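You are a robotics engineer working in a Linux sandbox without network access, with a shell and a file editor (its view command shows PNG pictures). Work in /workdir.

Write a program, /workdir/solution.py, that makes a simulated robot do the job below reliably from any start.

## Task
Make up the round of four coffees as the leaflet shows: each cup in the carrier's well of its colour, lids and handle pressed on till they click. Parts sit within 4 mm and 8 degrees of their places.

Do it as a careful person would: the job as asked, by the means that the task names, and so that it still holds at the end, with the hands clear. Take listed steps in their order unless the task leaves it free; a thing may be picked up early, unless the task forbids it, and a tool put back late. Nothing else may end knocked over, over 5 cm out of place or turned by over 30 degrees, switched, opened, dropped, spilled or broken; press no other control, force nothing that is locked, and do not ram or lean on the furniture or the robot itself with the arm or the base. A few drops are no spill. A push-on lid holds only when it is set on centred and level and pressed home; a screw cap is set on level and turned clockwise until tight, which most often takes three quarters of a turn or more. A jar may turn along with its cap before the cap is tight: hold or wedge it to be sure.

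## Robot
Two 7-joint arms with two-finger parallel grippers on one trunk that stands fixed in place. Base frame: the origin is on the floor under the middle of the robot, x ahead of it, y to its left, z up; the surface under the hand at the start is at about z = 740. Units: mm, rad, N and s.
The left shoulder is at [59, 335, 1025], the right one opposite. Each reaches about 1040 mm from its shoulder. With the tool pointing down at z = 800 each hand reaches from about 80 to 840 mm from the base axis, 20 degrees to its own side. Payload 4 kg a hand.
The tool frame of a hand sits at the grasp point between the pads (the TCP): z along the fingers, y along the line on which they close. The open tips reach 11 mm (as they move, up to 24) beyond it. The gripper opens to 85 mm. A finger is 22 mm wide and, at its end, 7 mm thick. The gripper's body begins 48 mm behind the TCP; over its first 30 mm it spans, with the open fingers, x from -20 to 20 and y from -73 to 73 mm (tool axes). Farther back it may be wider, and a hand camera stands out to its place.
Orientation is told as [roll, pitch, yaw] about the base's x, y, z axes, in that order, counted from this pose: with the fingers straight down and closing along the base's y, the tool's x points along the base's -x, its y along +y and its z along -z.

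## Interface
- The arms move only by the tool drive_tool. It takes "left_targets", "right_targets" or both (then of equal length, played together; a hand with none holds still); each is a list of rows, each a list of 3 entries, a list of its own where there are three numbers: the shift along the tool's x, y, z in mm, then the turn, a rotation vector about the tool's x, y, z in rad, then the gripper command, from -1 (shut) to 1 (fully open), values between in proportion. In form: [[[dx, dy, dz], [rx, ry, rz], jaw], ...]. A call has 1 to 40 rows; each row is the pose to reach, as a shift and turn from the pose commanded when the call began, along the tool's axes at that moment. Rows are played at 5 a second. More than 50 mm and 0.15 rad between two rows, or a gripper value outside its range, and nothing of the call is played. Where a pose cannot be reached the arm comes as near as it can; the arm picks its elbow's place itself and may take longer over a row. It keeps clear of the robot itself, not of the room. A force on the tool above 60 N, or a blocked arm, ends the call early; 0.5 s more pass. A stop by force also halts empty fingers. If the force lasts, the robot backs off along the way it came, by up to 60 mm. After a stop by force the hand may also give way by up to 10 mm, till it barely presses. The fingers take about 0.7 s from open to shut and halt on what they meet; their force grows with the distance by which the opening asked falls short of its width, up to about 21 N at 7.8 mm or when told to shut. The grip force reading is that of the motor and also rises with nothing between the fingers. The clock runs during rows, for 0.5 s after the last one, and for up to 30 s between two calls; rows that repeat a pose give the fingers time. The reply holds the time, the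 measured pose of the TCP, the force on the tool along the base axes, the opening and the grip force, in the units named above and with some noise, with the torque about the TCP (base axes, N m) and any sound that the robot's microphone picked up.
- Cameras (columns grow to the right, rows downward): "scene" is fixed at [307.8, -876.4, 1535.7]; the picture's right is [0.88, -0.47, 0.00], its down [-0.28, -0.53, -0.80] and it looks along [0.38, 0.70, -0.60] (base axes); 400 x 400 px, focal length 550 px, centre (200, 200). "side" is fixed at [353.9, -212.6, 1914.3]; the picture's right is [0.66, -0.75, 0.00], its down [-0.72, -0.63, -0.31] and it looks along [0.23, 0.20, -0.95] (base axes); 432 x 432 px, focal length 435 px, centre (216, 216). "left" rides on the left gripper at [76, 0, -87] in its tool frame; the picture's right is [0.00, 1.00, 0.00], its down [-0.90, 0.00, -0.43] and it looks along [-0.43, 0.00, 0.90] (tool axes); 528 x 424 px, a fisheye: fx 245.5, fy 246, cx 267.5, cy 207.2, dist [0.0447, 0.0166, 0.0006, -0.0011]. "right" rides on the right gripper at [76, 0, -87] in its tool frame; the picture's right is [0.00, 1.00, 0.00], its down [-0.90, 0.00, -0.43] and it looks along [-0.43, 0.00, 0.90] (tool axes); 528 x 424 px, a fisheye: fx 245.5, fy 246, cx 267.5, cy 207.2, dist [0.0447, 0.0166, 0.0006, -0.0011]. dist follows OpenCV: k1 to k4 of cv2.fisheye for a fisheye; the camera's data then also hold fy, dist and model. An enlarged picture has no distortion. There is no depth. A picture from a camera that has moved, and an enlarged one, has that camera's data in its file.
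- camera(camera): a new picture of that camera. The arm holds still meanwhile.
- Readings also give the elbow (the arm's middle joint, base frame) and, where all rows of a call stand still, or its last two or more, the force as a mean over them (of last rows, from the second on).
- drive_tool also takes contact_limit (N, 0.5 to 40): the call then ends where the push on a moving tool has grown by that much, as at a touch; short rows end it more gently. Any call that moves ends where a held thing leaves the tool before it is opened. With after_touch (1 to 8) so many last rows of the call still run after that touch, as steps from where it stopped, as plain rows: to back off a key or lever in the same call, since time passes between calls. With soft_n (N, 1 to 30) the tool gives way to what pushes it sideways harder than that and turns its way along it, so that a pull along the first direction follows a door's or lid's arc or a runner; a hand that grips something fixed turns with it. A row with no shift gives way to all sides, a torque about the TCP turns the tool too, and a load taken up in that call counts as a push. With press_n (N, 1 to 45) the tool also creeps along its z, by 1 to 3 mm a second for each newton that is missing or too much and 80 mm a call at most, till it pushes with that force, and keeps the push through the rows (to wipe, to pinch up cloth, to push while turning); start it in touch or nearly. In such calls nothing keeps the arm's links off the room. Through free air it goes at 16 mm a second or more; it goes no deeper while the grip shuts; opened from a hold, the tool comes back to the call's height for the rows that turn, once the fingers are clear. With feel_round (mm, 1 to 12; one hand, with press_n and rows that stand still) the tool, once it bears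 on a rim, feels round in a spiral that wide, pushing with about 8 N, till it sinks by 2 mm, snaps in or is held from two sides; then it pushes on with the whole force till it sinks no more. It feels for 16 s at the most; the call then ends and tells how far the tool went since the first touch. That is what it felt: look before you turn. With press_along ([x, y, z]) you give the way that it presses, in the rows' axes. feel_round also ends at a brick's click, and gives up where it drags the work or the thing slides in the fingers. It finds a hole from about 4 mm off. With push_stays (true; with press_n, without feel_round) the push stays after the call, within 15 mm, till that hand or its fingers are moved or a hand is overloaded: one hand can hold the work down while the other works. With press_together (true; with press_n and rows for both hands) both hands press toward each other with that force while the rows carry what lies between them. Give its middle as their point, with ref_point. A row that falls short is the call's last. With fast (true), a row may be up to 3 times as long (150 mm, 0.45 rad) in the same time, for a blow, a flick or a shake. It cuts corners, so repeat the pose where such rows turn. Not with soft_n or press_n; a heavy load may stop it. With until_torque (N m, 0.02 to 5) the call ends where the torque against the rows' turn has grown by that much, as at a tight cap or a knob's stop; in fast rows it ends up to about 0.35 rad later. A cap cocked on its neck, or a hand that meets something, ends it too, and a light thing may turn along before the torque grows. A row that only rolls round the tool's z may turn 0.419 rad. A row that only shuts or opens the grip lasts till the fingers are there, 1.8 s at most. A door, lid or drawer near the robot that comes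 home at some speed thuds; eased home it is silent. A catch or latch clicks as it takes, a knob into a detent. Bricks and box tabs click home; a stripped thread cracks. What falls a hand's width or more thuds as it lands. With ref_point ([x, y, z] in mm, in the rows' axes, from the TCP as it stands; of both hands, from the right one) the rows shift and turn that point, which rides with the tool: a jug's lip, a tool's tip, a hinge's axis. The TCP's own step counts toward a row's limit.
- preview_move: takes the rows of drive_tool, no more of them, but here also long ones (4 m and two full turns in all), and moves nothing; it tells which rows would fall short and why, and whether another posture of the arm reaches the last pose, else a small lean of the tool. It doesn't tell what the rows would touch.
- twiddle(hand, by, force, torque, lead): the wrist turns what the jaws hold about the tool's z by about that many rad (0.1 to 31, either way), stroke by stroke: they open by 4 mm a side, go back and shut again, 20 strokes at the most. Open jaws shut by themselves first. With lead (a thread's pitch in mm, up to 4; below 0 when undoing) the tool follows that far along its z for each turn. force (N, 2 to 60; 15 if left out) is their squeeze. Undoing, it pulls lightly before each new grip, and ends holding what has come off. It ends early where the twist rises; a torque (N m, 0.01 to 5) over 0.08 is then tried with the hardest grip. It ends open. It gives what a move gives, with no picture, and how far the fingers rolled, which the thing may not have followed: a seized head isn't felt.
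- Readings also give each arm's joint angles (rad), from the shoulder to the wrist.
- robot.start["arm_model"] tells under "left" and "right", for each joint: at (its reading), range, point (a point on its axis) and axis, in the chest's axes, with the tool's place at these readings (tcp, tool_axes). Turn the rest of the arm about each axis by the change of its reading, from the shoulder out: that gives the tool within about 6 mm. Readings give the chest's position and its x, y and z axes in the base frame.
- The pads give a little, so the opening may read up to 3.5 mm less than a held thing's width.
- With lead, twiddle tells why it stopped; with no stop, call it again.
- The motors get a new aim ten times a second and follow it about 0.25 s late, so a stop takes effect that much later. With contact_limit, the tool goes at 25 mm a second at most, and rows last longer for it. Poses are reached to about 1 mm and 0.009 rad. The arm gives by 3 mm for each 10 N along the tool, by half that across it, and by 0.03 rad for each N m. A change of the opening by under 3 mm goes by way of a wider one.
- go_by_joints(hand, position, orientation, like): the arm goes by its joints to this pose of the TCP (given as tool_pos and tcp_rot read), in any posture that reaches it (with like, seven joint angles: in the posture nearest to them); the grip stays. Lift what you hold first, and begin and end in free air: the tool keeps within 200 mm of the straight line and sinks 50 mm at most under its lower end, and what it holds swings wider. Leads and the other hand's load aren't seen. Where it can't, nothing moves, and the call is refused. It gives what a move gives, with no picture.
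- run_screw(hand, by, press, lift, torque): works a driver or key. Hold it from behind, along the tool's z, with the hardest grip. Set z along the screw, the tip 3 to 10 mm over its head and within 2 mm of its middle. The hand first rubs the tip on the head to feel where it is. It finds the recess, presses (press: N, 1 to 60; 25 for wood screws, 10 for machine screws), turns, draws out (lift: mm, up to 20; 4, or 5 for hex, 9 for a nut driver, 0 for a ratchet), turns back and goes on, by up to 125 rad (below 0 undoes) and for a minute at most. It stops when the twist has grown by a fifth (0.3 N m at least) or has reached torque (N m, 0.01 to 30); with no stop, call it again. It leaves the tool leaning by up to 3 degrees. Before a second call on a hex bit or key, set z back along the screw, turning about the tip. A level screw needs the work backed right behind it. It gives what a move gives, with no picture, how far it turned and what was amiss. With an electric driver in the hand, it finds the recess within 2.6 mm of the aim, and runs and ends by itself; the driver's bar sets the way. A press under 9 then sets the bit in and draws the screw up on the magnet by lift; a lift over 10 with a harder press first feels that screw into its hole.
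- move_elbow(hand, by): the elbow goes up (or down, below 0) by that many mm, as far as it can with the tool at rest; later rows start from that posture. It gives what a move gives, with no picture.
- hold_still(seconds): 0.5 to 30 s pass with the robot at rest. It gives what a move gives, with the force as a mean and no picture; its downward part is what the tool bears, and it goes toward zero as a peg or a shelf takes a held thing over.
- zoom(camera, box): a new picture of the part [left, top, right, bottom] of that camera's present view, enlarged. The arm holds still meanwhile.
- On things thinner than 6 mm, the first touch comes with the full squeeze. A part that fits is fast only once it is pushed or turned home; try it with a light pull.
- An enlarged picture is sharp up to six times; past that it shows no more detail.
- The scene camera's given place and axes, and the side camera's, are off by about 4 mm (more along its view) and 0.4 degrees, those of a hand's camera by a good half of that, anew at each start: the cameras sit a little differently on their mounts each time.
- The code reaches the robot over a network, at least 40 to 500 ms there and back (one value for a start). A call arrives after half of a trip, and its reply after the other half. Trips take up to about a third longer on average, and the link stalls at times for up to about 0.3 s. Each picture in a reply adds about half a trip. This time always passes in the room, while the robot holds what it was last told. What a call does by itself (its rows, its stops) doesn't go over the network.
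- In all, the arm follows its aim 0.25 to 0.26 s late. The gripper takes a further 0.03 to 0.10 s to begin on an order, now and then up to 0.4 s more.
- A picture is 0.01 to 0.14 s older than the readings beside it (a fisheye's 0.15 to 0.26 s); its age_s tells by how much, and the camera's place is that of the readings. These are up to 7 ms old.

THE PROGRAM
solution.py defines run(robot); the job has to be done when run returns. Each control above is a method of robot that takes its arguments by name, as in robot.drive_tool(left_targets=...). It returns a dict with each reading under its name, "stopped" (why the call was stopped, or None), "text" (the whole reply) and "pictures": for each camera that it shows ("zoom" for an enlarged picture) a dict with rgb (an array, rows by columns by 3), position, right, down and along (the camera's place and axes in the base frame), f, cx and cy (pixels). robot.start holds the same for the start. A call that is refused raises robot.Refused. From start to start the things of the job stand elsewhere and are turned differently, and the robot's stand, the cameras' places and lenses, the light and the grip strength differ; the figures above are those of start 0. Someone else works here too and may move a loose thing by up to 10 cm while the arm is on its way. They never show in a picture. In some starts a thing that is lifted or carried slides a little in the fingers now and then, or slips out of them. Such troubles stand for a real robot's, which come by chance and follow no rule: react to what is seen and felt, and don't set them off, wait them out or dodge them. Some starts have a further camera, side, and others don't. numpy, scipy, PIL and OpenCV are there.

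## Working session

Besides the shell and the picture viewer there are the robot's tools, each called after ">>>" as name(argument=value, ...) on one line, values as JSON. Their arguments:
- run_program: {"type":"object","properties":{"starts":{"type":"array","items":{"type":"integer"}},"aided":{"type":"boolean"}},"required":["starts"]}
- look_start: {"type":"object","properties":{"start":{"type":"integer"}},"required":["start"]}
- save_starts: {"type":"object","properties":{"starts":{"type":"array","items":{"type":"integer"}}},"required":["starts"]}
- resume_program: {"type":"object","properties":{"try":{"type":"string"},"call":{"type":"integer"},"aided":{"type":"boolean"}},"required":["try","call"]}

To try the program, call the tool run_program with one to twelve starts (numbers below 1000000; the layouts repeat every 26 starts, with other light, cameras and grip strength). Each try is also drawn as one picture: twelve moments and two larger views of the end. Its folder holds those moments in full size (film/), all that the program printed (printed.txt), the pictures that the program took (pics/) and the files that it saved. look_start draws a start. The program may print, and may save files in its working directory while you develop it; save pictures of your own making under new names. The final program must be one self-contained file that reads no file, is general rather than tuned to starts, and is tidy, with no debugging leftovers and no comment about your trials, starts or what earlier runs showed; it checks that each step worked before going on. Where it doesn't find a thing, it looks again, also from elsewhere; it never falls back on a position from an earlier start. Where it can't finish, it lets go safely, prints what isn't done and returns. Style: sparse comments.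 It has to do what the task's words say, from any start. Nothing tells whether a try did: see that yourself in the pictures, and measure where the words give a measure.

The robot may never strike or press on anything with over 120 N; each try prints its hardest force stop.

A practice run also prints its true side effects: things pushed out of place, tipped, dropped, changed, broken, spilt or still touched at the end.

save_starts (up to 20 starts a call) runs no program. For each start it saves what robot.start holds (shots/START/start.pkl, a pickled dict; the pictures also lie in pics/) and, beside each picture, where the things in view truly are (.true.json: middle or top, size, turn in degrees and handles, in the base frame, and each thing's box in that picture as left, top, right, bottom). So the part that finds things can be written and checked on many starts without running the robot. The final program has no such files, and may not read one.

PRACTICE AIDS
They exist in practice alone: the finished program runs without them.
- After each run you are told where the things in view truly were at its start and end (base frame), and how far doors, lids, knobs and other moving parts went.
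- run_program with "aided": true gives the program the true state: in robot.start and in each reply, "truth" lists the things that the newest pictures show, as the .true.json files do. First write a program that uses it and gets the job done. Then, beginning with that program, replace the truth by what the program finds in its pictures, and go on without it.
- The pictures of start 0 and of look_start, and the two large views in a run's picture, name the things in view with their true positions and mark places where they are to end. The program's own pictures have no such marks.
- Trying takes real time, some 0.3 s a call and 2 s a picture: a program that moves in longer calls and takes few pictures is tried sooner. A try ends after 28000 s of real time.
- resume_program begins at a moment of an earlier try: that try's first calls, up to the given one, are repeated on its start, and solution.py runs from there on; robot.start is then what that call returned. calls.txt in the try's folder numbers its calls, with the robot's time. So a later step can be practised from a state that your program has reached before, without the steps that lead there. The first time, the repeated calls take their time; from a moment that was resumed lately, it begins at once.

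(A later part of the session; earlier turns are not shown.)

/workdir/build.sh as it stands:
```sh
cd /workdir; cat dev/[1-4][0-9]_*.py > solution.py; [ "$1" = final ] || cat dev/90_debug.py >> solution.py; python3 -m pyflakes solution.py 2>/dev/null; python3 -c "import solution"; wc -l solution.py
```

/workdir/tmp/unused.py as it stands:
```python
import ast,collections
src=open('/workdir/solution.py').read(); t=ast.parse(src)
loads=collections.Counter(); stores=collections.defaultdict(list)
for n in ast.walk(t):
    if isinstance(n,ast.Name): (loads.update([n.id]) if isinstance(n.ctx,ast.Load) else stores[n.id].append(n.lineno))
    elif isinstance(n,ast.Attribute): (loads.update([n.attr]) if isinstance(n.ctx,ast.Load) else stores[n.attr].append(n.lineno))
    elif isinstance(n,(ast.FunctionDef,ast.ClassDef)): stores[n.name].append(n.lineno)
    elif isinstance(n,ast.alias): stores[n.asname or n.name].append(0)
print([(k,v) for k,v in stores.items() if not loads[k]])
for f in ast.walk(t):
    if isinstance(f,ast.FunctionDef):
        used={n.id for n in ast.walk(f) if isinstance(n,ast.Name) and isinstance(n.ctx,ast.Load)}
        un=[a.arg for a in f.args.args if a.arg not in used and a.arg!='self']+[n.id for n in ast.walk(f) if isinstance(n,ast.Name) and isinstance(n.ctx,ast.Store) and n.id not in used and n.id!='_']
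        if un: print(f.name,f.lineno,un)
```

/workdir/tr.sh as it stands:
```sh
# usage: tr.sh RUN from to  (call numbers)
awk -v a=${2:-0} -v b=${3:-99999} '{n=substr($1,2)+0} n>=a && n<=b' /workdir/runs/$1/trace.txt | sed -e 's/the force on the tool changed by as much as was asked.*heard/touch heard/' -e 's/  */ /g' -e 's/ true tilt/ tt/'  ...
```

>>> run_program(starts=[117,122,123,124,125,126,127,130,131,132,133,134], aided=true)

```text
start 117: the program ran to its end; ended at 548 s after 408 calls; force stops 0; side effects: none; picture: runs/064_start117/film.png
truly, at the start (base frame, mm): cup carrier middle [696.0, -132.0, 755.0], turned -94.0 degrees; red espresso cup middle [561.0, 315.0, 767.0], turned 39.0 degrees; green espresso cup middle [475.0, 96.0, 767.0], turned 24.0 degrees; blue espresso cup middle [659.0, 243.0, 785.0], turned -6.0 degrees; yellow espresso cup middle [599.0, 90.0, 785.0], turned 98.0 degrees; espresso lid middle [624.0, -324.0, 748.0], turned -3.0 degrees; espresso lid middle [539.0, -108.0, 748.0], turned -177.0 degrees; espresso lid middle [750.0, -311.0, 748.0], turned 35.0 degrees; espresso lid middle [736.0, -483.0, 748.0], turned -163.0 degrees; carrier handle middle [412.0, -199.0, 748.0], turned 28.0 degrees
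truly, at the end (base frame, mm): cup carrier middle [695.0, -133.0, 755.0], turned -94.0 degrees; red espresso cup middle [744.0, -90.0, 774.0], turned -14.0 degrees; green espresso cup middle [738.0, -183.0, 774.0], turned -9.0 degrees; blue espresso cup middle [651.0, -84.0, 774.0], turned -32.0 degrees; yellow espresso cup middle [646.0, -175.0, 774.0], turned 72.0 degrees; espresso lid middle [646.0, -175.0, 803.0], turned 8.0 degrees; espresso lid middle [738.0, -183.0, 803.0], turned 172.0 degrees; espresso lid middle [651.0, -84.0, 803.0], turned 70.0 degrees; espresso lid middle [744.0, -90.0, 803.0], turned -126.0 degrees; carrier handle middle [695.0, -133.0, 811.0], turned 87.0 degrees
Trying again: the lid is not where it was.
Trying again: the handle slipped out.
The round is made up.

start 122: the program ran to its end; ended at 564 s after 383 calls; force stops 0; side effects: none; picture: runs/064_start122/film.png
truly, at the start (base frame, mm): cup carrier middle [642.0, -19.0, 755.0], turned -33.0 degrees; red espresso cup middle [652.0, 210.0, 785.0], turned 22.0 degrees; green espresso cup middle [767.0, 245.0, 767.0], turned -25.0 degrees; blue espresso cup middle [561.0, 222.0, 785.0], turned 124.0 degrees; yellow espresso cup middle [476.0, 114.0, 767.0], turned -167.0 degrees; espresso lid middle [749.0, -418.0, 748.0], turned -73.0 degrees; espresso lid middle [724.0, -222.0, 748.0], turned 81.0 degrees; espresso lid middle [554.0, -224.0, 748.0], turned 153.0 degrees; espresso lid middle [546.0, -384.0, 748.0], turned 107.0 degrees; carrier handle middle [415.0, -168.0, 748.0], turned -3.0 degrees
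truly, at the end (base frame, mm): cup carrier middle [642.0, -21.0, 755.0], turned -33.0 degrees; red espresso cup middle [628.0, 43.0, 774.0], turned 12.0 degrees; green espresso cup middle [705.0, -8.0, 774.0], turned -47.0 degrees; blue espresso cup middle [578.0, -35.0, 774.0], turned 99.0 degrees; yellow espresso cup middle [657.0, -86.0, 774.0], turned 168.0 degrees; espresso lid middle [578.0, -35.0, 803.0], turned -40.0 degrees; espresso lid middle [657.0, -86.0, 803.0], turned 92.0 degrees; espresso lid middle [705.0, -8.0, 803.0], turned 152.0 degrees; espresso lid middle [628.0, 43.0, 803.0], turned 152.0 degrees; carrier handle middle [642.0, -21.0, 811.0], turned -33.0 degrees
The round is made up.

start 123: the program ran to its end; ended at 541 s after 371 calls; force stops 0; side effects: none; picture: runs/064_start123/film.png
truly, at the start (base frame, mm): cup carrier middle [495.0, 137.0, 755.0], turned 107.0 degrees; red espresso cup middle [734.0, 86.0, 767.0], turned -27.0 degrees; green espresso cup middle [575.0, 313.0, 785.0], turned 65.0 degrees; blue espresso cup middle [680.0, 353.0, 785.0], turned 73.0 degrees; yellow espresso cup middle [727.0, 178.0, 767.0], turned -106.0 degrees; espresso lid middle [640.0, -40.0, 748.0], turned -103.0 degrees; espresso lid middle [642.0, -194.0, 748.0], turned -85.0 degrees; espresso lid middle [743.0, -58.0, 748.0], turned -45.0 degrees; espresso lid middle [879.0, -189.0, 748.0], turned 176.0 degrees; carrier handle middle [525.0, -58.0, 748.0], turned -2.0 degrees
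truly, at the end (base frame, mm): cup carrier middle [495.0, 137.0, 755.0], turned 107.0 degrees; red espresso cup middle [464.0, 80.0, 774.0], turned -40.0 degrees; green espresso cup middle [436.0, 168.0, 774.0], turned 43.0 degrees; blue espresso cup middle [553.0, 108.0, 774.0], turned 60.0 degrees; yellow espresso cup middle [525.0, 194.0, 774.0], turned -104.0 degrees; espresso lid middle [436.0, 168.0, 803.0], turned -81.0 degrees; espresso lid middle [464.0, 80.0, 803.0], turned -52.0 degrees; espresso lid middle [553.0, 108.0, 803.0], turned -22.0 degrees; espresso lid middle [525.0, 194.0, 803.0], turned -172.0 degrees; carrier handle middle [495.0, 137.0, 811.0], turned 107.0 degrees; ring burr middle [525.0, -725.0, 751.0], turned -90.0 degrees
The round is made up.

start 124: the program ran to its end; ended at 530 s after 405 calls; force stops 0; side effects: none; picture: runs/064_start124/film.png
truly, at the start (base frame, mm): cup carrier middle [661.0, -25.0, 755.0], turned -174.0 degrees; red espresso cup middle [497.0, 81.0, 767.0], turned -75.0 degrees; green espresso cup middle [490.0, 3.0, 767.0], turned -176.0 degrees; blue espresso cup middle [493.0, 164.0, 767.0], turned 162.0 degrees; yellow espresso cup middle [655.0, 238.0, 785.0], turned 51.0 degrees; espresso lid middle [459.0, -158.0, 748.0], turned -128.0 degrees; espresso lid middle [626.0, -407.0, 748.0], turned -93.0 degrees; espresso lid middle [801.0, -24.0, 748.0], turned -83.0 degrees; espresso lid middle [732.0, -270.0, 748.0], turned 170.0 degrees; carrier handle middle [612.0, -239.0, 748.0], turned -7.0 degrees
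truly, at the end (base frame, mm): cup carrier middle [661.0, -25.0, 755.0], turned -174.0 degrees; red espresso cup middle [712.0, -65.0, 774.0], turned -95.0 degrees; green espresso cup middle [620.0, -76.0, 774.0], turned 170.0 degrees; blue espresso cup middle [702.0, 25.0, 774.0], turned 138.0 degrees; yellow espresso cup middle [610.0, 15.0, 774.0], turned 28.0 degrees; espresso lid middle [610.0, 15.0, 803.0], turned -117.0 degrees; espresso lid middle [620.0, -76.0, 803.0], turned -59.0 degrees; espresso lid middle [712.0, -65.0, 803.0], turned -83.0 degrees; espresso lid middle [702.0, 25.0, 803.0], turned 158.0 degrees; carrier handle middle [661.0, -25.0, 811.0], turned 7.0 degrees
Trying again: the lid is not where it was.
The round is made up.

start 125: the program ran to its end; ended at 555 s after 388 calls; force stops 0; side effects: none; picture: runs/064_start125/film.png
truly, at the start (base frame, mm): cup carrier middle [651.0, -43.0, 755.0], turned 144.0 degrees; red espresso cup middle [588.0, 222.0, 785.0], turned -81.0 degrees; green espresso cup middle [460.0, 230.0, 767.0], turned 127.0 degrees; blue espresso cup middle [471.0, 132.0, 767.0], turned 80.0 degrees; yellow espresso cup middle [546.0, 357.0, 767.0], turned 133.0 degrees; espresso lid middle [461.0, -118.0, 748.0], turned 40.0 degrees; espresso lid middle [547.0, -385.0, 748.0], turned -145.0 degrees; espresso lid middle [798.0, -340.0, 748.0], turned 7.0 degrees; espresso lid middle [643.0, -332.0, 748.0], turned -119.0 degrees; carrier handle middle [536.0, -255.0, 748.0], turned -1.0 degrees
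truly, at the end (base frame, mm): cup carrier middle [651.0, -43.0, 755.0], turned 144.0 degrees; red espresso cup middle [662.0, -108.0, 774.0], turned -119.0 degrees; green espresso cup middle [586.0, -52.0, 774.0], turned 106.0 degrees; blue espresso cup middle [717.0, -33.0, 774.0], turned 58.0 degrees; yellow espresso cup middle [642.0, 23.0, 774.0], turned 104.0 degrees; espresso lid middle [717.0, -33.0, 803.0], turned -14.0 degrees; espresso lid middle [586.0, -52.0, 803.0], turned -111.0 degrees; espresso lid middle [662.0, -108.0, 803.0], turned 28.0 degrees; espresso lid middle [642.0, 23.0, 803.0], turned -81.0 degrees; carrier handle middle [651.0, -43.0, 811.0], turned -36.0 degrees
The round is made up.

start 126: the program ran to its end; ended at 632 s after 381 calls; force stops 0; side effects: none; picture: runs/064_start126/film.png
truly, at the start (base frame, mm): cup carrier middle [499.0, -57.0, 755.0], turned -79.0 degrees; red espresso cup middle [757.0, 202.0, 767.0], turned 147.0 degrees; green espresso cup middle [649.0, 33.0, 767.0], turned -3.0 degrees; blue espresso cup middle [592.0, 170.0, 785.0], turned -33.0 degrees; yellow espresso cup middle [571.0, 266.0, 785.0], turned 59.0 degrees; espresso lid middle [670.0, -124.0, 748.0], turned 106.0 degrees; espresso lid middle [443.0, -257.0, 748.0], turned -13.0 degrees; espresso lid middle [735.0, -220.0, 748.0], turned 106.0 degrees; espresso lid middle [672.0, -361.0, 748.0], turned 56.0 degrees; carrier handle middle [543.0, -312.0, 748.0], turned -6.0 degrees
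truly, at the end (base frame, mm): cup carrier middle [499.0, -57.0, 755.0], turned -79.0 degrees; red espresso cup middle [535.0, -3.0, 774.0], turned 125.0 degrees; green espresso cup middle [554.0, -93.0, 774.0], turned -17.0 degrees; blue espresso cup middle [445.0, -21.0, 774.0], turned -43.0 degrees; yellow espresso cup middle [462.0, -112.0, 774.0], turned 16.0 degrees; espresso lid middle [445.0, -21.0, 803.0], turned 129.0 degrees; espresso lid middle [554.0, -93.0, 803.0], turned -2.0 degrees; espresso lid middle [535.0, -3.0, 803.0], turned 128.0 degrees; espresso lid middle [462.0, -112.0, 803.0], turned 90.0 degrees; carrier handle middle [499.0, -57.0, 811.0], turned 101.0 degrees
The round is made up.

start 127: the program ran to its end; ended at 536 s after 366 calls; force stops 0; side effects: none; picture: runs/064_start127/film.png
truly, at the start (base frame, mm): cup carrier middle [585.0, -26.0, 755.0], turned -72.0 degrees; red espresso cup middle [658.0, 237.0, 785.0], turned 157.0 degrees; green espresso cup middle [602.0, 351.0, 767.0], turned 41.0 degrees; blue espresso cup middle [799.0, 267.0, 767.0], turned 138.0 degrees; yellow espresso cup middle [510.0, 183.0, 767.0], turned 33.0 degrees; espresso lid middle [762.0, -21.0, 748.0], turned 167.0 degrees; espresso lid middle [770.0, -374.0, 748.0], turned -112.0 degrees; espresso lid middle [635.0, -420.0, 748.0], turned 175.0 degrees; espresso lid middle [770.0, -282.0, 748.0], turned 123.0 degrees; carrier handle middle [569.0, -289.0, 748.0], turned -28.0 degrees
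truly, at the end (base frame, mm): cup carrier middle [584.0, -25.0, 755.0], turned -72.0 degrees; red espresso cup middle [614.0, 34.0, 774.0], turned 132.0 degrees; green espresso cup middle [643.0, -54.0, 774.0], turned 2.0 degrees; blue espresso cup middle [527.0, 3.0, 774.0], turned 116.0 degrees; yellow espresso cup middle [554.0, -82.0, 774.0], turned 10.0 degrees; espresso lid middle [614.0, 34.0, 803.0], turned 178.0 degrees; espresso lid middle [554.0, -82.0, 803.0], turned -78.0 degrees; espresso lid middle [527.0, 3.0, 803.0], turned -136.0 degrees; espresso lid middle [643.0, -54.0, 803.0], turned 146.0 degrees; carrier handle middle [584.0, -25.0, 811.0], turned 108.0 degrees
The round is made up.

start 130: the program ran to its end; ended at 757 s after 411 calls; force stops 0; side effects: none; picture: runs/064_start130/film.png
truly, at the start (base frame, mm): cup carrier middle [672.0, 1.0, 755.0], turned -91.0 degrees; red espresso cup middle [800.0, 215.0, 767.0], turned -83.0 degrees; green espresso cup middle [601.0, 141.0, 767.0], turned -72.0 degrees; blue espresso cup middle [501.0, 34.0, 767.0], turned 42.0 degrees; yellow espresso cup middle [635.0, 320.0, 785.0], turned 62.0 degrees; espresso lid middle [772.0, -179.0, 748.0], turned -179.0 degrees; espresso lid middle [638.0, -220.0, 748.0], turned -32.0 degrees; espresso lid middle [748.0, -403.0, 748.0], turned -131.0 degrees; espresso lid middle [915.0, -268.0, 748.0], turned 106.0 degrees; carrier handle middle [488.0, -196.0, 748.0], turned 17.0 degrees
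truly, at the end (base frame, mm): cup carrier middle [672.0, 1.0, 755.0], turned -92.0 degrees; red espresso cup middle [719.0, 45.0, 774.0], turned -96.0 degrees; green espresso cup middle [718.0, -46.0, 774.0], turned -85.0 degrees; blue espresso cup middle [626.0, 47.0, 774.0], turned 31.0 degrees; yellow espresso cup middle [625.0, -45.0, 774.0], turned 28.0 degrees; espresso lid middle [626.0, 47.0, 803.0], turned -157.0 degrees; espresso lid middle [718.0, -46.0, 803.0], turned -21.0 degrees; espresso lid middle [625.0, -45.0, 803.0], turned -97.0 degrees; espresso lid middle [719.0, 45.0, 803.0], turned 116.0 degrees; carrier handle middle [672.0, 1.0, 811.0], turned 88.0 degrees; ring burr middle [575.0, -825.0, 751.0], turned -90.0 degrees
Trying again: the green cup is not where it was.
Trying again: the lid is not where it was.
The round is made up.

start 131: the program ran to its end; ended at 855 s after 613 calls; force stops 0; side effects: none; picture: runs/064_start131/film.png
truly, at the start (base frame, mm): cup carrier middle [647.0, -42.0, 755.0], turned -70.0 degrees; red espresso cup middle [583.0, 150.0, 785.0], turned 171.0 degrees; green espresso cup middle [474.0, 59.0, 767.0], turned -165.0 degrees; blue espresso cup middle [481.0, 229.0, 767.0], turned -135.0 degrees; yellow espresso cup middle [600.0, 272.0, 785.0], turned -166.0 degrees; espresso lid middle [488.0, -341.0, 748.0], turned -77.0 degrees; espresso lid middle [735.0, -299.0, 748.0], turned -17.0 degrees; espresso lid middle [613.0, -252.0, 748.0], turned -139.0 degrees; espresso lid middle [869.0, -303.0, 748.0], turned 164.0 degrees; carrier handle middle [440.0, -135.0, 748.0], turned 38.0 degrees; leaflet middle [903.0, -18.0, 873.0], turned -89.0 degrees
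truly, at the end (base frame, mm): cup carrier middle [647.0, -42.0, 755.0], turned -70.0 degrees; red espresso cup middle [675.0, 18.0, 774.0], turned 165.0 degrees; green espresso cup middle [707.0, -68.0, 774.0], turned 160.0 degrees; blue espresso cup middle [587.0, -16.0, 774.0], turned -150.0 degrees; yellow espresso cup middle [621.0, -101.0, 774.0], turned 164.0 degrees; espresso lid middle [587.0, -16.0, 803.0], turned -32.0 degrees; espresso lid middle [621.0, -101.0, 803.0], turned 5.0 degrees; espresso lid middle [707.0, -68.0, 803.0], turned -45.0 degrees; espresso lid middle [675.0, 18.0, 803.0], turned 160.0 degrees; carrier handle middle [647.0, -42.0, 811.0], turned 111.0 degrees
Trying again: the lid of the green cup did not click.
Trying again: the lid slipped out.
Trying again: the lid lies the other way up.
Trying again: the lid did not go into its place.
Trying again: the lid did not go into its place.
Trying again: the lid did not go into its place.
The round is made up.

start 132: the program ran to its end; ended at 507 s after 368 calls; force stops 0; side effects: none; picture: runs/064_start132/film.png
truly, at the start (base frame, mm): cup carrier middle [598.0, 7.0, 755.0], turned -90.0 degrees; red espresso cup middle [479.0, 148.0, 767.0], turned -17.0 degrees; green espresso cup middle [744.0, 101.0, 767.0], turned 105.0 degrees; blue espresso cup middle [437.0, 16.0, 767.0], turned -154.0 degrees; yellow espresso cup middle [506.0, 399.0, 767.0], turned 178.0 degrees; espresso lid middle [788.0, -326.0, 748.0], turned 104.0 degrees; espresso lid middle [530.0, -361.0, 748.0], turned -1.0 degrees; espresso lid middle [741.0, -131.0, 748.0], turned 175.0 degrees; espresso lid middle [613.0, -188.0, 748.0], turned 141.0 degrees; carrier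 handle middle [445.0, -182.0, 748.0], turned -22.0 degrees
truly, at the end (base frame, mm): cup carrier middle [597.0, 6.0, 755.0], turned -90.0 degrees; red espresso cup middle [644.0, 52.0, 774.0], turned -22.0 degrees; green espresso cup middle [643.0, -40.0, 774.0], turned 92.0 degrees; blue espresso cup middle [551.0, 50.0, 774.0], turned -145.0 degrees; yellow espresso cup middle [551.0, -41.0, 774.0], turned 125.0 degrees; espresso lid middle [644.0, 52.0, 803.0], turned 138.0 degrees; espresso lid middle [551.0, -41.0, 803.0], turned 33.0 degrees; espresso lid middle [643.0, -40.0, 803.0], turned -170.0 degrees; espresso lid middle [551.0, 50.0, 803.0], turned 160.0 degrees; carrier handle middle [597.0, 6.0, 811.0], turned 90.0 degrees; ring burr middle [525.0, -825.0, 751.0], turned -90.0 degrees
The round is made up.

start 133: the program ran to its end; ended at 526 s after 389 calls; force stops 0; side effects: none; picture: runs/064_start133/film.png
truly, at the start (base frame, mm): cup carrier middle [689.0, -89.0, 755.0], turned -96.0 degrees; red espresso cup middle [467.0, 206.0, 767.0], turned 43.0 degrees; green espresso cup middle [540.0, -83.0, 767.0], turned -67.0 degrees; blue espresso cup middle [487.0, 57.0, 767.0], turned -39.0 degrees; yellow espresso cup middle [740.0, 234.0, 767.0], turned -24.0 degrees; espresso lid middle [551.0, 14.0, 748.0], turned -6.0 degrees; espresso lid middle [702.0, -289.0, 748.0], turned -42.0 degrees; espresso lid middle [458.0, -132.0, 748.0], turned -114.0 degrees; espresso lid middle [675.0, -396.0, 748.0], turned -49.0 degrees; carrier handle middle [441.0, -281.0, 748.0], turned -12.0 degrees
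truly, at the end (base frame, mm): cup carrier middle [689.0, -89.0, 755.0], turned -96.0 degrees; red espresso cup middle [738.0, -48.0, 774.0], turned 12.0 degrees; green espresso cup middle [729.0, -139.0, 774.0], turned -79.0 degrees; blue espresso cup middle [648.0, -38.0, 774.0], turned -48.0 degrees; yellow espresso cup middle [639.0, -131.0, 774.0], turned -58.0 degrees; espresso lid middle [639.0, -131.0, 803.0], turned -16.0 degrees; espresso lid middle [648.0, -38.0, 803.0], turned -19.0 degrees; espresso lid middle [729.0, -139.0, 803.0], turned -125.0 degrees; espresso lid middle [738.0, -48.0, 803.0], turned -54.0 degrees; carrier handle middle [689.0, -89.0, 811.0], turned 84.0 degrees
Trying again: the lid is not where it was.
The round is made up.

start 134: the program ran to its end; ended at 610 s after 399 calls; force stops 0; side effects: none; picture: runs/064_start134/film.png
truly, at the start (base frame, mm): cup carrier middle [631.0, -36.0, 755.0], turned -103.0 degrees; red espresso cup middle [453.0, 150.0, 767.0], turned 79.0 degrees; green espresso cup middle [765.0, 215.0, 767.0], turned 138.0 degrees; blue espresso cup middle [488.0, 280.0, 767.0], turned -31.0 degrees; yellow espresso cup middle [479.0, 66.0, 767.0], turned -97.0 degrees; espresso lid middle [414.0, -71.0, 748.0], turned 114.0 degrees; espresso lid middle [656.0, -202.0, 748.0], turned 109.0 degrees; espresso lid middle [720.0, -407.0, 748.0], turned 38.0 degrees; espresso lid middle [504.0, -463.0, 748.0], turned -141.0 degrees; carrier handle middle [489.0, -304.0, 748.0], turned -15.0 degrees
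truly, at the end (base frame, mm): cup carrier middle [631.0, -36.0, 755.0], turned -103.0 degrees; red espresso cup middle [685.0, -1.0, 774.0], turned 59.0 degrees; green espresso cup middle [665.0, -90.0, 774.0], turned 118.0 degrees; blue espresso cup middle [596.0, 19.0, 774.0], turned -55.0 degrees; yellow espresso cup middle [576.0, -72.0, 774.0], turned -104.0 degrees; espresso lid middle [685.0, -1.0, 803.0], turned 135.0 degrees; espresso lid middle [665.0, -90.0, 803.0], turned 120.0 degrees; espresso lid middle [576.0, -72.0, 803.0], turned 72.0 degrees; espresso lid middle [596.0, 19.0, 803.0], turned -96.0 degrees; carrier handle middle [631.0, -36.0, 811.0], turned 78.0 degrees
The round is made up.
```

```bash
cd /workdir; W=150 sh tr.sh 064_start117 44 85 | grep -v "measure True" ; echo; grep -n "SETBACK\|== " runs/064_start131/trace.txt | cut -c1-140
```

```text
[44 63s] pic 8 right
[44 63s] tuned sup 0.93 right (-1.2 1.1 3.5) (-0.0007 -0.0017 -0.0007) table (740.0) carrier (695.7 -132.2 755.5) tilt 0.0 yaw -94.2 ERR (-0.3 -0.2 0.
[44 63s] == serve red cup cpu 7
[46 68s] at right (567 322 850) yaw (-135) tilt (26) j (1.0 1.2 0.1 0.6 -0.1 0.9 -0.1)
[48 69s] pic 9 right
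[52 75s] pic 10 right
[55 79s] jaw 0 -> 50.9 grip 41.6 (565.1 318.6 783.3) F (0.4 -0.1 0.4)
[58 84s] pic 11 right
[58 84s] hold sup 0.85/40 (0.4 -0.2 -13.4) open 50.9 red cup (560.4 315.3 861.3) tilt 0.4 ERR (-0.6 0.3 1.3) tt 1 yaw 40.0
[60 88s] at right (696 -81 875) yaw (169) tilt (26) j (0.7 0.8 0.5 1.3 -0.1 0.7 -0.6)
[62 90s] pic 12 right
[62 90s] hold sup 0.83/41 (-1.0 -0.2 -11.2) open 50.9 red cup (690.6 -79.9 856.9) tilt 0.4 ERR (-0.4 0.1 -2.1) tt 0 yaw -16.0
[65 93s] at right (750 -91 877) yaw (169) tilt (26) j (0.6 0.9 0.4 1.1 -0.1 0.8 -0.6)
[69 98s] pic 13 right
[69 98s] hold sup 0.82/39 (-0.7 -0.2 -11.8) open 50.5 red cup (744.8 -90.6 808.4) tilt 0.1 ERR (-0.2 0.4 -0.6) tt 0 yaw -16.0
[69 98s] stayed True
[74 105s]  row 13 (right hand): touch  (750.5 -91.7 794.4) F (0.2 0.3 0.8) open 50.6
[74 105s] inserted (0.1 -0.5 4.2)
[76 106s] pic 14 right
[76 106s] hold sup 0.79/0 (-0.7 -0.2 -11.8) open 50.6 red cup (745.0 -90.1 777.7) tilt 0.0 ERR (0.0 -0.1 -1.3) tt 0 yaw -17.0
[76 106s] stayed True
[77 108s] jaw 66.0 -> 66.2 grip 0.0 (750.6 -91.6 794.4) F (-0.8 -0.3 -1.0)
[80 111s] pic 15 right
[80 111s] == serve green cup cpu 10
[82 114s] at right (478 94 849) yaw (-146) tilt (0) j (0.8 0.8 0.1 1.2 -0.1 1.1 -0.2)
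[84 116s] pic 16 right

60:[44 70s] == serve red cup cpu 9
90:[82 120s] == serve green cup cpu 12
120:[117 169s] == serve blue cup cpu 15
150:[154 219s] == serve yellow cup cpu 19
181:[195 273s] == cover cpu 23
207:[234 330s] == put_back right cpu 25
211:[240 345s]   SETBACK the lid of the green cup did not click
212:[241 346s] == cover cpu 25
241:[274 389s] == cover cpu 28
268:[305 433s] == cover cpu 29
276:[320 459s]   SETBACK the lid slipped out
278:[323 463s] == cover cpu 30
304:[356 505s] == cover cpu 31
315:[369 524s]   SETBACK the lid lies the other way up
316:[371 527s] == cover cpu 32
326:[387 548s] == hand_over right  cpu 33
349:[433 617s]   SETBACK the lid did not go into its place
350:[435 620s] == cover cpu 39
368:[470 659s]   SETBACK the lid did not go into its place
369:[472 662s] == cover cpu 43
387:[508 701s]   SETBACK the lid did not go into its place
388:[510 704s] == put_back left cpu 46
392:[515 716s] == cover cpu 46
426:[556 774s] == stand_handle cpu 51
452:[592 823s] == lock_handle cpu 52
462:[610 849s] == withdraw cpu 53
```

```bash
cd /workdir; W=175 sh tr.sh 064_start131 195 560 | grep -v "seated\|measure True.* cup \|pic "
```

```text
[195 273s] measure True sup 0.80/354 carrier (646.1 -42.7 755.5) tilt 0.0 yaw -69.3 ERR (-0.9 -0.7 0.5) tt 0 yaw -70.0
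[195 273s] == cover cpu 23
[197 278s] at left (470 540 1080) yaw (-157) tilt (0) j (-0.1 0.4 0.5 1.3 -0.2 1.5 0.2)
[199 282s] at right (871 -303 854) yaw (-158) tilt (26) j (-0.2 1.2 -0.5 0.6 0.3 1.0 0.3)
[201 283s] measure True sup 1.00/83 lid (869.5 -303.3 747.8) tilt 0.0 ERR (0.5 -0.3 -0.2) tt 0 yaw 164.0
[205 290s] measure True sup 0.99/91 lid (869.6 -303.1 747.8) tilt 0.0 ERR (0.6 -0.1 -0.2) tt 0 yaw 164.0
[211 296s] jaw 0 -> 57.2 grip 41.2 (866.0 -303.8 763.4) F (0.2 -1.0 0.5)
[214 301s] hold sup 0.94/71 (-2.9 -0.0 16.2) open 57.2 lid (869.0 -302.4 842.0) tilt 0.0 ERR (0.0 0.6 -1.0) tt 0 yaw 164.0
[216 305s] at right (673 -119 859) yaw (-124) tilt (26) j (-0.2 0.9 -0.7 1.4 0.3 0.7 0.5)
[218 307s] hold sup 0.92/69 (-2.1 -0.4 19.2) open 55.3 lid (680.8 -113.9 840.6) tilt 0.3 ERR (0.8 0.1 -0.4) tt 4 yaw -166.0
[218 307s] measure True sup 0.71/285 carrier (646.9 -42.3 755.5) tilt 0.0 yaw -69.3 ERR (-0.1 -0.3 0.5) tt 0 yaw -70.0
[221 310s] at right (703 -75 861) yaw (-124) tilt (26) j (-0.1 0.9 -0.6 1.2 0.3 0.7 0.5)
[225 314s] hold sup 0.94/69 (-2.0 -0.3 19.1) open 55.3 lid (706.8 -68.7 817.2) tilt 0.3 ERR (0.8 0.3 0.2) tt 5 yaw -166.0
[225 314s] stayed True
[229 320s]  row 6 (right hand): touch  (703.9 -74.1 823.0) F (-0.6 -0.8 1.2) open 55.3
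[229 320s] inserted (0.7 1.2 2.6)
[230 322s]  row 7 (right hand): touch  (703.6 -74.5 822.6) F (0.0 -0.2 2.8) open 55.3
[232 326s] pressed False (704.6 -73.2 820.9) F (-6.0 -1.5 26.0)
[234 330s] == put_back right cpu 25
[237 336s] at right (864 -306 861) yaw (-157) tilt (26) j (-0.2 1.1 -0.4 0.7 0.2 0.9 0.3)
[238 341s]  row 21 (right hand): touch  (861.5 -306.8 768.3) F (0.6 -0.3 0.7) open 55.5
[239 343s] jaw 70.0 -> 70.5 grip 0.0 (861.6 -306.7 768.3) F (0.1 0.7 -1.0)
[240 345s] SETBACK the lid of the green cup did not click
[241 346s] == cover cpu 25
[243 349s] at right (736 -298 850) yaw (-135) tilt (0) j (-0.1 1.1 -0.4 0.7 0.3 1.4 0.6)
[245 350s] measure True sup 0.98/105 lid (735.6 -298.8 747.8) tilt 0.0 ERR (0.6 0.2 -0.2) tt 0 yaw -17.0
[245 350s] measure True sup 1.00/96 lid (866.3 -303.3 747.8) tilt 0.0 ERR (-0.7 0.7 -0.2) tt 0 yaw 160.0
[249 357s] measure True sup 1.00/94 lid (736.0 -298.2 747.8) tilt 0.0 ERR (1.0 0.8 -0.2) tt 0 yaw -17.0
[252 361s] jaw 0 -> 56.9 grip 40.2 (736.5 -298.6 760.7) F (-0.5 0.2 0.7)
[255 366s] hold sup 1.00/70 (-0.2 0.1 12.8) open 56.9 lid (736.3 -298.1 842.9) tilt 0.0 ERR (0.3 -0.1 -0.1) tt 1 yaw -17.0
[257 369s] at right (600 -152 856) yaw (-113) tilt (0) j (0.1 0.8 -0.5 1.3 0.4 1.1 0.6)
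[259 371s] hold sup 0.97/62 (-0.1 0.2 12.7) open 56.9 lid (600.7 -152.2 842.3) tilt 0.3 ERR (0.7 0.8 -0.7) tt 1 yaw 5.0
[259 371s] measure True sup 0.62/226 carrier (646.4 -41.6 755.5) tilt 0.0 yaw -69.5 ERR (-0.6 0.4 0.5) tt 0 yaw -70.0
[259 371s] measure True sup 0.80/72 lid (867.4 -303.0 747.8) tilt 0.0 ERR (0.4 1.0 -0.2) tt 0 yaw 160.0
[259 371s] measure True sup 0.64/129 handle (440.9 -135.2 748.0) tilt 90.0 ERR (0.9 -0.2 0.0) tt 90 yaw 38.0
[261 374s] at right (620 -101 855) yaw (-113) tilt (0) j (0.2 0.9 -0.5 1.1 0.4 1.2 0.6)
[265 378s] hold sup 1.00/71 (-0.3 0.3 13.0) open 56.9 lid (621.4 -100.6 817.2) tilt 0.1 ERR (0.4 0.4 -0.8) tt 0 yaw 5.0
[265 378s] stayed True
[271 384s]  row 6 (right hand): touch  (620.6 -99.0 816.5) F (-0.5 -1.1 0.6) open 56.9
[271 384s] inserted (0.2 1.4 1.2)
[272 386s]  row 7 (right hand): touch heard: snap (621.1 -99.3 815.4) F (-0.5 -0.8 1.0) open 56.9
[273 388s] pressed True (620.7 -99.9 815.1) F (0.3 0.8 1.9)
[274 389s] jaw 70.0 -> 70.5 grip 0.0 (620.7 -100.4 815.0) F (0.0 0.1 0.0)
[274 389s] == cover cpu 28
[277 394s] at right (864 -303 854) yaw (180) tilt (26) j (0.0 1.1 -0.1 0.8 0.2 0.8 -0.1)
[279 395s] measure True sup 1.00/77 lid (866.7 -303.8 747.8) tilt 0.0 ERR (-0.3 0.2 -0.2) tt 0 yaw 160.0
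[283 402s] measure True sup 0.90/91 lid (867.2 -304.0 747.8) tilt 0.0 ERR (0.2 -0.0 -0.2) tt 0 yaw 160.0
[287 407s] jaw 0 -> 56.7 grip 40.0 (863.4 -304.1 763.7) F (-0.8 0.3 -0.3)
[290 412s] hold sup 0.88/71 (-3.5 -0.0 16.3) open 56.7 lid (867.2 -303.3 841.2) tilt 0.0 ERR (0.2 -0.3 -0.8) tt 0 yaw 160.0
[292 417s] at right (613 19 859) yaw (179) tilt (26) j (0.8 0.8 0.2 1.4 0.2 0.6 -0.9)
[294 418s] hold sup 0.84/71 (-3.5 0.0 16.1) open 56.7 lid (616.3 19.5 841.4) tilt 0.2 ERR (0.3 0.5 -0.6) tt 0 yaw 160.0
[294 418s] measure True sup 0.76/248 carrier (646.9 -41.8 755.5) tilt 0.0 yaw -69.4 ERR (-0.1 0.2 0.5) tt 0 yaw -70.0
[294 418s] measure True sup 0.76/87 lid (614.1 -251.9 747.8) tilt 0.0 ERR (1.1 0.1 -0.2) tt 0 yaw -139.0
[296 421s] at right (669 17 859) yaw (179) tilt (26) j (0.7 0.9 0.2 1.2 0.2 0.7 -0.8)
[300 425s] hold sup 0.97/71 (-3.4 0.1 15.9) open 56.7 lid (672.9 16.6 817.2) tilt 0.2 ERR (-0.1 -0.4 0.2) tt 0 yaw 160.0
[300 425s] stayed True
[302 428s]  row 6 (right hand): touch  (669.5 17.3 819.4) F (-0.7 0.8 0.2) open 56.7
[302 428s] inserted (0.5 0.4 1.3)
[303 431s]  row 7 (right hand): touch heard: snap (671.0 17.8 818.2) F (-0.5 -0.5 0.7) open 56.7
[304 432s] pressed True (671.0 17.8 818.2) F (0.0 -0.2 1.2)
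[305 433s] jaw 70.0 -> 71.1 grip 0.1 (670.9 17.6 817.4) F (-0.4 -0.6 0.1)
[305 433s] == cover cpu 29
[308 440s] at right (614 -252 850) yaw (-90) tilt (0) j (-0.1 0.8 -0.5 1.3 0.4 1.1 1.1)
[310 441s] measure True sup 1.00/105 lid (613.7 -251.5 747.8) tilt 0.0 ERR (0.7 0.5 -0.2) tt 0 yaw -139.0
[314 449s] measure True sup 1.00/93 lid (613.3 -251.0 747.8) tilt 0.0 ERR (0.3 1.0 -0.2) tt 0 yaw -139.0
[319 454s] jaw 0 -> 57.0 grip 40.0 (613.7 -251.3 761.0) F (0.3 0.5 -0.2)
[320 459s]  row 14 (right hand): the held thing left the tool; the commanded pose is now the measured one  (613.5 -250.5 855.8) F (-0.1 0.7 -0.5) open 0.1
[320 459s] SETBACK the lid slipped out
[322 462s] jaw 20.1 -> 20.0 grip 0.1 (613.5 -250.5 855.7) F (-0.1 -0.5 0.0)
[323 463s] == cover cpu 30
[325 466s] at right (492 -342 850) yaw (-135) tilt (0) j (-0.3 0.6 -0.3 1.8 0.2 0.8 0.6)
[327 467s] measure True sup 1.00/106 lid (488.2 -340.7 747.8) tilt 0.0 ERR (0.2 0.3 -0.2) tt 0 yaw -77.0
[331 474s] measure True sup 1.00/94 lid (488.2 -340.3 747.8) tilt 0.0 ERR (0.2 0.7 -0.2) tt 0 yaw -77.0
[334 478s] jaw 0 -> 57.6 grip 40.6 (488.1 -340.6 760.5) F (0.2 0.4 0.4)
[337 483s] hold sup 0.97/73 (0.0 0.1 12.8) open 57.6 lid (487.8 -340.4 843.1) tilt 0.0 ERR (0.8 0.6 0.1) tt 0 yaw -77.0
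[339 486s] at right (577 -70 856) yaw (-101) tilt (0) j (0.2 0.9 -0.4 1.3 0.4 1.1 0.7)
[341 488s] hold sup 0.99/70 (0.3 0.1 12.8) open 57.6 lid (576.2 -68.8 842.8) tilt 0.2 ERR (0.2 1.2 -0.2) tt 0 yaw -44.0
[341 488s] measure True sup 0.80/329 carrier (646.4 -41.6 755.5) tilt 0.0 yaw -69.3 ERR (-0.6 0.4 0.5) tt 0 yaw -70.0
[343 490s] at right (587 -16 856) yaw (-101) tilt (0) j (0.3 0.9 -0.4 1.1 0.4 1.2 0.6)
[347 494s] hold sup 0.88/0 (0.3 0.1 12.8) open 57.6 lid (586.7 -15.9 817.0) tilt 0.2 ERR (0.7 0.1 0.0) tt 0 yaw -44.0
[347 494s] stayed True
[353 501s]  row 6 (right hand): touch  (586.8 -15.6 816.6) F (-0.7 0.7 0.8) open 56.8
[353 501s] inserted (-0.2 0.6 1.5)
[354 503s]  row 7 (right hand): touch heard: snap (587.2 -14.7 815.3) F (-1.1 -0.3 1.0) open 56.8
[355 504s] pressed True (586.9 -15.4 815.5) F (0.2 0.6 1.2)
[356 505s] jaw 70.0 -> 71.0 grip 0.1 (586.9 -15.4 815.5) F (0.1 -0.3 0.1)
[356 505s] == cover cpu 31
[359 510s] at right (523 -229 1027) yaw (-167) tilt (14) j (0.0 0.3 -0.2 1.7 0.1 1.0 -0.1)
[361 512s] measure True sup 0.86/83 lid (526.8 -280.1 747.8) tilt 0.0 ERR (-0.2 -2.1 -0.2)!! tt 180 yaw -13.0
[361 512s] find lid True (526.8 -280.1 747.8)
[363 515s] at right (527 -280 850) yaw (-113) tilt (0) j (-0.1 0.6 -0.4 1.7 0.3 0.9 0.8)
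[365 516s] measure True sup 0.86/92 lid (526.1 -280.0 747.8) tilt 0.0 ERR (-0.9 -2.0 -0.2)!! tt 180 yaw -13.0
[365 516s] measure True sup 0.83/155 handle (440.2 -135.4 748.0) tilt 90.0 ERR (0.2 -0.4 0.0) tt 90 yaw 38.0
[369 524s] measure True sup 0.86/92 lid (527.6 -277.6 747.8) tilt 180.0 ERR (0.6 0.4 -0.2) tt 180 yaw -13.0
[369 524s] SETBACK the lid lies the other way up
[371 527s] == cover cpu 32
[373 529s] at right (528 -278 850) yaw (-124) tilt (0) j (-0.1 0.6 -0.3 1.7 0.2 0.9 0.7)
[375 530s] measure True sup 0.89/92 lid (527.7 -277.6 747.8) tilt 180.0 ERR (0.7 0.4 -0.2) tt 180 yaw -13.0
[375 530s] measure True sup 0.86/152 handle (439.6 -135.4 748.0) tilt 90.0 ERR (-0.4 -0.4 0.0) tt 90 yaw 38.0
[379 538s] measure True sup 0.85/96 lid (527.5 -277.5 747.8) tilt 180.0 ERR (0.5 0.5 -0.2) tt 180 yaw -13.0
[384 543s] jaw 0 -> 56.2 grip 40.6 (527.8 -277.3 761.3) F (-0.2 -0.3 3.1)
[387 548s] hold sup 1.00/68 (-0.3 0.1 13.7) open 56.2 lid (527.4 -278.1 842.0) tilt 180.0 ERR (0.4 0.9 0.0) tt 180 yaw -13.0
[387 548s] == hand_over right cpu 33
[389 553s] at right (455 89 1007) yaw (151) tilt (60) j (0.1 0.8 -0.5 1.5 -0.8 1.1 -0.2)
[391 558s] at left (424 196 969) yaw (-84) tilt (106) j (-0.5 1.1 -0.0 2.2 -1.3 1.8 -0.4)
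[396 566s] jaw 0 -> 54.0 grip 40.4 (445.6 111.9 992.8) F (-1.6 1.0 0.5)
[397 568s] jaw 73.0 -> 73.4 grip 0.0 (455.6 87.9 1005.7) F (0.2 0.1 -0.1)
[400 574s] at right (470 -540 1080) yaw (157) tilt (0) j (-0.5 0.4 -0.0 1.3 0.0 1.5 0.1)
[403 581s] at left (652 -58 858) yaw (169) tilt (17) j (0.7 0.9 0.1 1.1 0.1 0.9 -0.5)
[405 582s] hold sup 0.42/0 (-2.6 0.0 15.2) open 53.7 lid (653.8 -59.0 844.4) tilt 0.4 ERR (-0.2 -0.0 5.4) tt 1 yaw -34.0
[405 582s] measure True sup 0.68/219 carrier (647.2 -42.6 755.5) tilt 0.0 yaw -69.2 ERR (0.2 -0.6 0.5) tt 0 yaw -70.0
[407 587s] at left (705 -69 858) yaw (169) tilt (17) j (0.6 1.1 0.1 0.8 0.1 1.0 -0.4)
[411 591s] hold sup 0.28/0 (-2.6 0.0 15.2) open 53.7 lid (706.3 -69.8 819.6) tilt 0.4 ERR (0.3 0.2 5.6) tt 1 yaw -34.0
[411 591s] stayed True
[417 599s]  row 3 (left hand): touch  (705.1 -67.9 825.1) F (-0.4 0.2 1.0) open 53.7
[420 603s]  row 4 (left hand): touch  (702.9 -68.0 825.4) F (0.0 0.8 1.1) open 53.7
[424 607s]  row 3 (left hand): touch  (706.4 -69.0 826.5) F (-1.1 0.0 0.4) open 53.7
[427 611s]  row 4 (left hand): touch  (704.2 -70.1 825.2) F (0.1 0.0 0.6) open 53.7
[432 616s]  row 3 (left hand): touch  (704.8 -68.4 825.5) F (0.9 -0.2 0.6) open 53.7
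[433 617s] SETBACK the lid did not go into its place
[435 620s] == cover cpu 39
[437 622s] at left (651 -58 858) yaw (169) tilt (17) j (0.7 0.9 0.1 1.1 0.1 0.9 -0.5)
[439 623s] hold sup 0.49/0 (-2.6 0.0 15.2) open 53.7 lid (652.5 -58.0 843.9) tilt 0.2 ERR (-0.5 0.0 5.9) tt 1 yaw -34.0
[439 623s] measure True sup 0.69/212 carrier (647.2 -42.7 755.5) tilt 0.0 yaw -69.3 ERR (0.2 -0.7 0.5) tt 0 yaw -70.0
[441 627s] at left (705 -68 858) yaw (169) tilt (17) j (0.6 1.1 0.1 0.7 0.1 1.1 -0.4)
[445 631s] hold sup 0.27/0 (-2.6 0.0 15.2) open 53.7 lid (707.7 -67.4 817.6) tilt 0.1 ERR (-0.3 -0.4 5.6) tt 1 yaw -34.0
[445 631s] stayed True
[448 637s]  row 3 (left hand): touch  (704.7 -68.3 825.6) F (-0.6 0.1 0.5) open 53.7
[455 644s]  row 3 (left hand): touch  (703.6 -68.4 825.5) F (0.0 0.0 2.0) open 53.7
[460 649s]  row 3 (left hand): touch  (705.7 -68.9 826.0) F (0.4 0.0 0.1) open 52.9
[464 653s]  row 3 (left hand): touch  (704.9 -69.8 825.8) F (0.6 0.1 0.6) open 52.9
[469 658s]  row 4 (left hand): touch  (704.6 -67.6 825.5) F (-0.7 -0.6 0.4) open 52.9
[470 659s] SETBACK the lid did not go into its place
[472 662s] == cover cpu 43
[474 664s] at left (651 -58 858) yaw (169) tilt (17) j (0.7 0.9 0.1 1.1 0.1 0.9 -0.5)
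[476 665s] hold sup 0.50/0 (-2.6 0.0 15.2) open 52.9 lid (652.3 -57.3 843.3) tilt 0.0 ERR (-0.7 -0.3 6.3) tt 1 yaw -34.0
[476 665s] measure True sup 0.75/209 carrier (647.3 -42.9 755.5) tilt 0.0 yaw -69.2 ERR (0.3 -0.9 0.5) tt 0 yaw -70.0
[478 669s] at left (705 -68 858) yaw (169) tilt (17) j (0.6 1.1 0.1 0.8 0.1 1.1 -0.4)
[482 673s] hold sup 0.26/0 (-2.6 -0.0 15.2) open 52.9 lid (706.6 -68.3 817.2) tilt 0.0 ERR (-0.4 -0.3 6.2) tt 1 yaw -33.0
[482 673s] stayed True
[485 678s]  row 4 (left hand): touch  (704.1 -67.6 825.8) F (-0.1 0.7 0.8) open 52.9
[490 683s]  row 3 (left hand): touch  (702.8 -68.2 825.7) F (0.2 -0.6 0.4) open 52.9
[497 690s]  row 3 (left hand): touch  (705.8 -68.2 826.4) F (-1.2 0.5 -0.3) open 52.9
[504 697s]  row 3 (left hand): touch  (704.4 -69.7 825.9) F (0.1 -0.2 0.8) open 52.9
[507 700s]  row 4 (left hand): touch  (705.0 -66.9 825.9) F (-0.4 -1.8 1.5) open 52.9
[508 701s] SETBACK the lid did not go into its place
[510 704s] == put_back left cpu 46
[512 708s] at left (526 -276 858) yaw (146) tilt (17) j (1.0 1.1 0.0 0.7 0.1 1.1 -0.4)
[513 712s]  row 20 (left hand): touch  (526.0 -275.5 770.3) F (0.5 -0.5 0.8) open 52.9
[514 714s] jaw 70.0 -> 70.9 grip 0.1 (526.0 -275.5 770.3) F (0.5 0.1 0.9)
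[515 716s] == cover cpu 46
[517 722s] at left (470 540 1080) yaw (-157) tilt (0) j (-0.2 0.4 0.4 1.3 -0.1 1.5 0.2)
[519 724s] at right (477 -328 1027) yaw (-179) tilt (14) j (-0.2 0.1 -0.2 1.8 0.0 1.0 -0.0)
[521 725s] measure False sup 0.26/68 lid (465.0 -170.0 747.8) tilt 0.0 ERR (-63.0 107.0 -0.2)!! tt 0 yaw -56.0
[521 725s] measure False sup 0.21/55 lid (475.0 -185.0 747.8) tilt 0.0 ERR (-53.0 92.0 -0.2)!! tt 0 yaw -56.0
[521 725s] measure True sup 1.00/71 lid (527.9 -277.2 747.8) tilt 0.0 ERR (-0.1 -0.2 -0.2) tt 0 yaw -56.0
[521 725s] find lid True (527.9 -277.2 747.8)
[523 728s] at right (528 -277 850) yaw (146) tilt (0) j (0.0 0.6 -0.1 1.7 0.1 0.8 -0.8)
[525 730s] measure True sup 1.00/106 lid (528.0 -276.9 747.8) tilt 0.0 ERR (-0.0 0.1 -0.2) tt 0 yaw -56.0
[525 730s] measure True sup 0.84/339 carrier (645.7 -42.2 755.5) tilt 0.0 yaw -69.6 ERR (-1.3 -0.2 0.5) tt 0 yaw -70.0
[529 737s] measure True sup 1.00/93 lid (528.6 -277.2 747.8) tilt 0.0 ERR (0.6 -0.2 -0.2) tt 0 yaw -56.0
[534 743s] jaw 0 -> 56.5 grip 40.5 (528.5 -277.2 760.2) F (0.1 -0.3 0.5)
[537 748s] hold sup 1.00/58 (-0.2 0.1 15.7) open 56.5 lid (529.7 -276.9 839.7) tilt 0.0 ERR (0.7 -0.9 -0.3) tt 0 yaw -56.0
[540 752s] at right (654 -47 859) yaw (158) tilt (0) j (0.4 1.0 -0.1 0.8 0.1 1.3 -0.9)
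[542 754s] hold sup 0.78/0 (-0.2 0.1 15.7) open 56.5 lid (651.0 -47.2 839.9) tilt 0.3 ERR (1.0 -0.2 -0.1) tt 1 yaw -45.0
[542 754s] measure True sup 0.71/265 carrier (647.1 -42.1 755.5) tilt 0.0 yaw -69.4 ERR (0.1 -0.1 0.5) tt 0 yaw -70.0
[545 758s] at right (707 -68 859) yaw (158) tilt (0) j (0.4 1.2 -0.1 0.5 0.1 1.5 -0.8)
[549 762s] hold sup 0.67/0 (-0.2 0.1 15.7) open 56.5 lid (707.9 -68.5 818.3) tilt 0.2 ERR (0.9 -0.5 -0.7) tt 1 yaw -45.0
[549 762s] stayed True
[553 769s]  row 6 (right hand): touch  (707.4 -68.3 819.0) F (-0.2 0.2 0.9) open 56.5
[553 769s] inserted (0.0 -0.4 1.0)
[554 771s]  row 7 (right hand): touch heard: snap (707.8 -68.2 817.6) F (-0.7 0.2 0.4) open 56.5
[555 772s] pressed True (707.8 -68.2 817.6) F (-0.7 -0.5 1.0)
[556 774s] jaw 70.0 -> 71.1 grip 0.1 (707.9 -68.2 817.0) F (-0.1 -0.3 -0.8)
[556 774s] == stand_handle cpu 51
[559 778s] at right (454 -153 854) yaw (128) tilt (38) j (-0.1 0.8 -0.3 1.6 -0.4 1.2 -0.8)
```

```bash
cd /workdir && export PYTHONPATH=dev:tmp:$PYTHONPATH; sh build.sh final; python3 tmp/unused.py; awk 'length>120' solution.py; grep -n "open(\|pickle\|truth\|trace.txt" solution.py; cp solution.py bak/solution_065.py; mkdir -p bak/dev065 && cp dev/[1-4][0-9]_*.py bak/dev065/
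```

```text
1674 solution.py
[('run', [1663]), ('_', [273, 901, 1108, 1179, 802, 1553])]
perches 489 ['scene']
merges_with 493 ['other']
```

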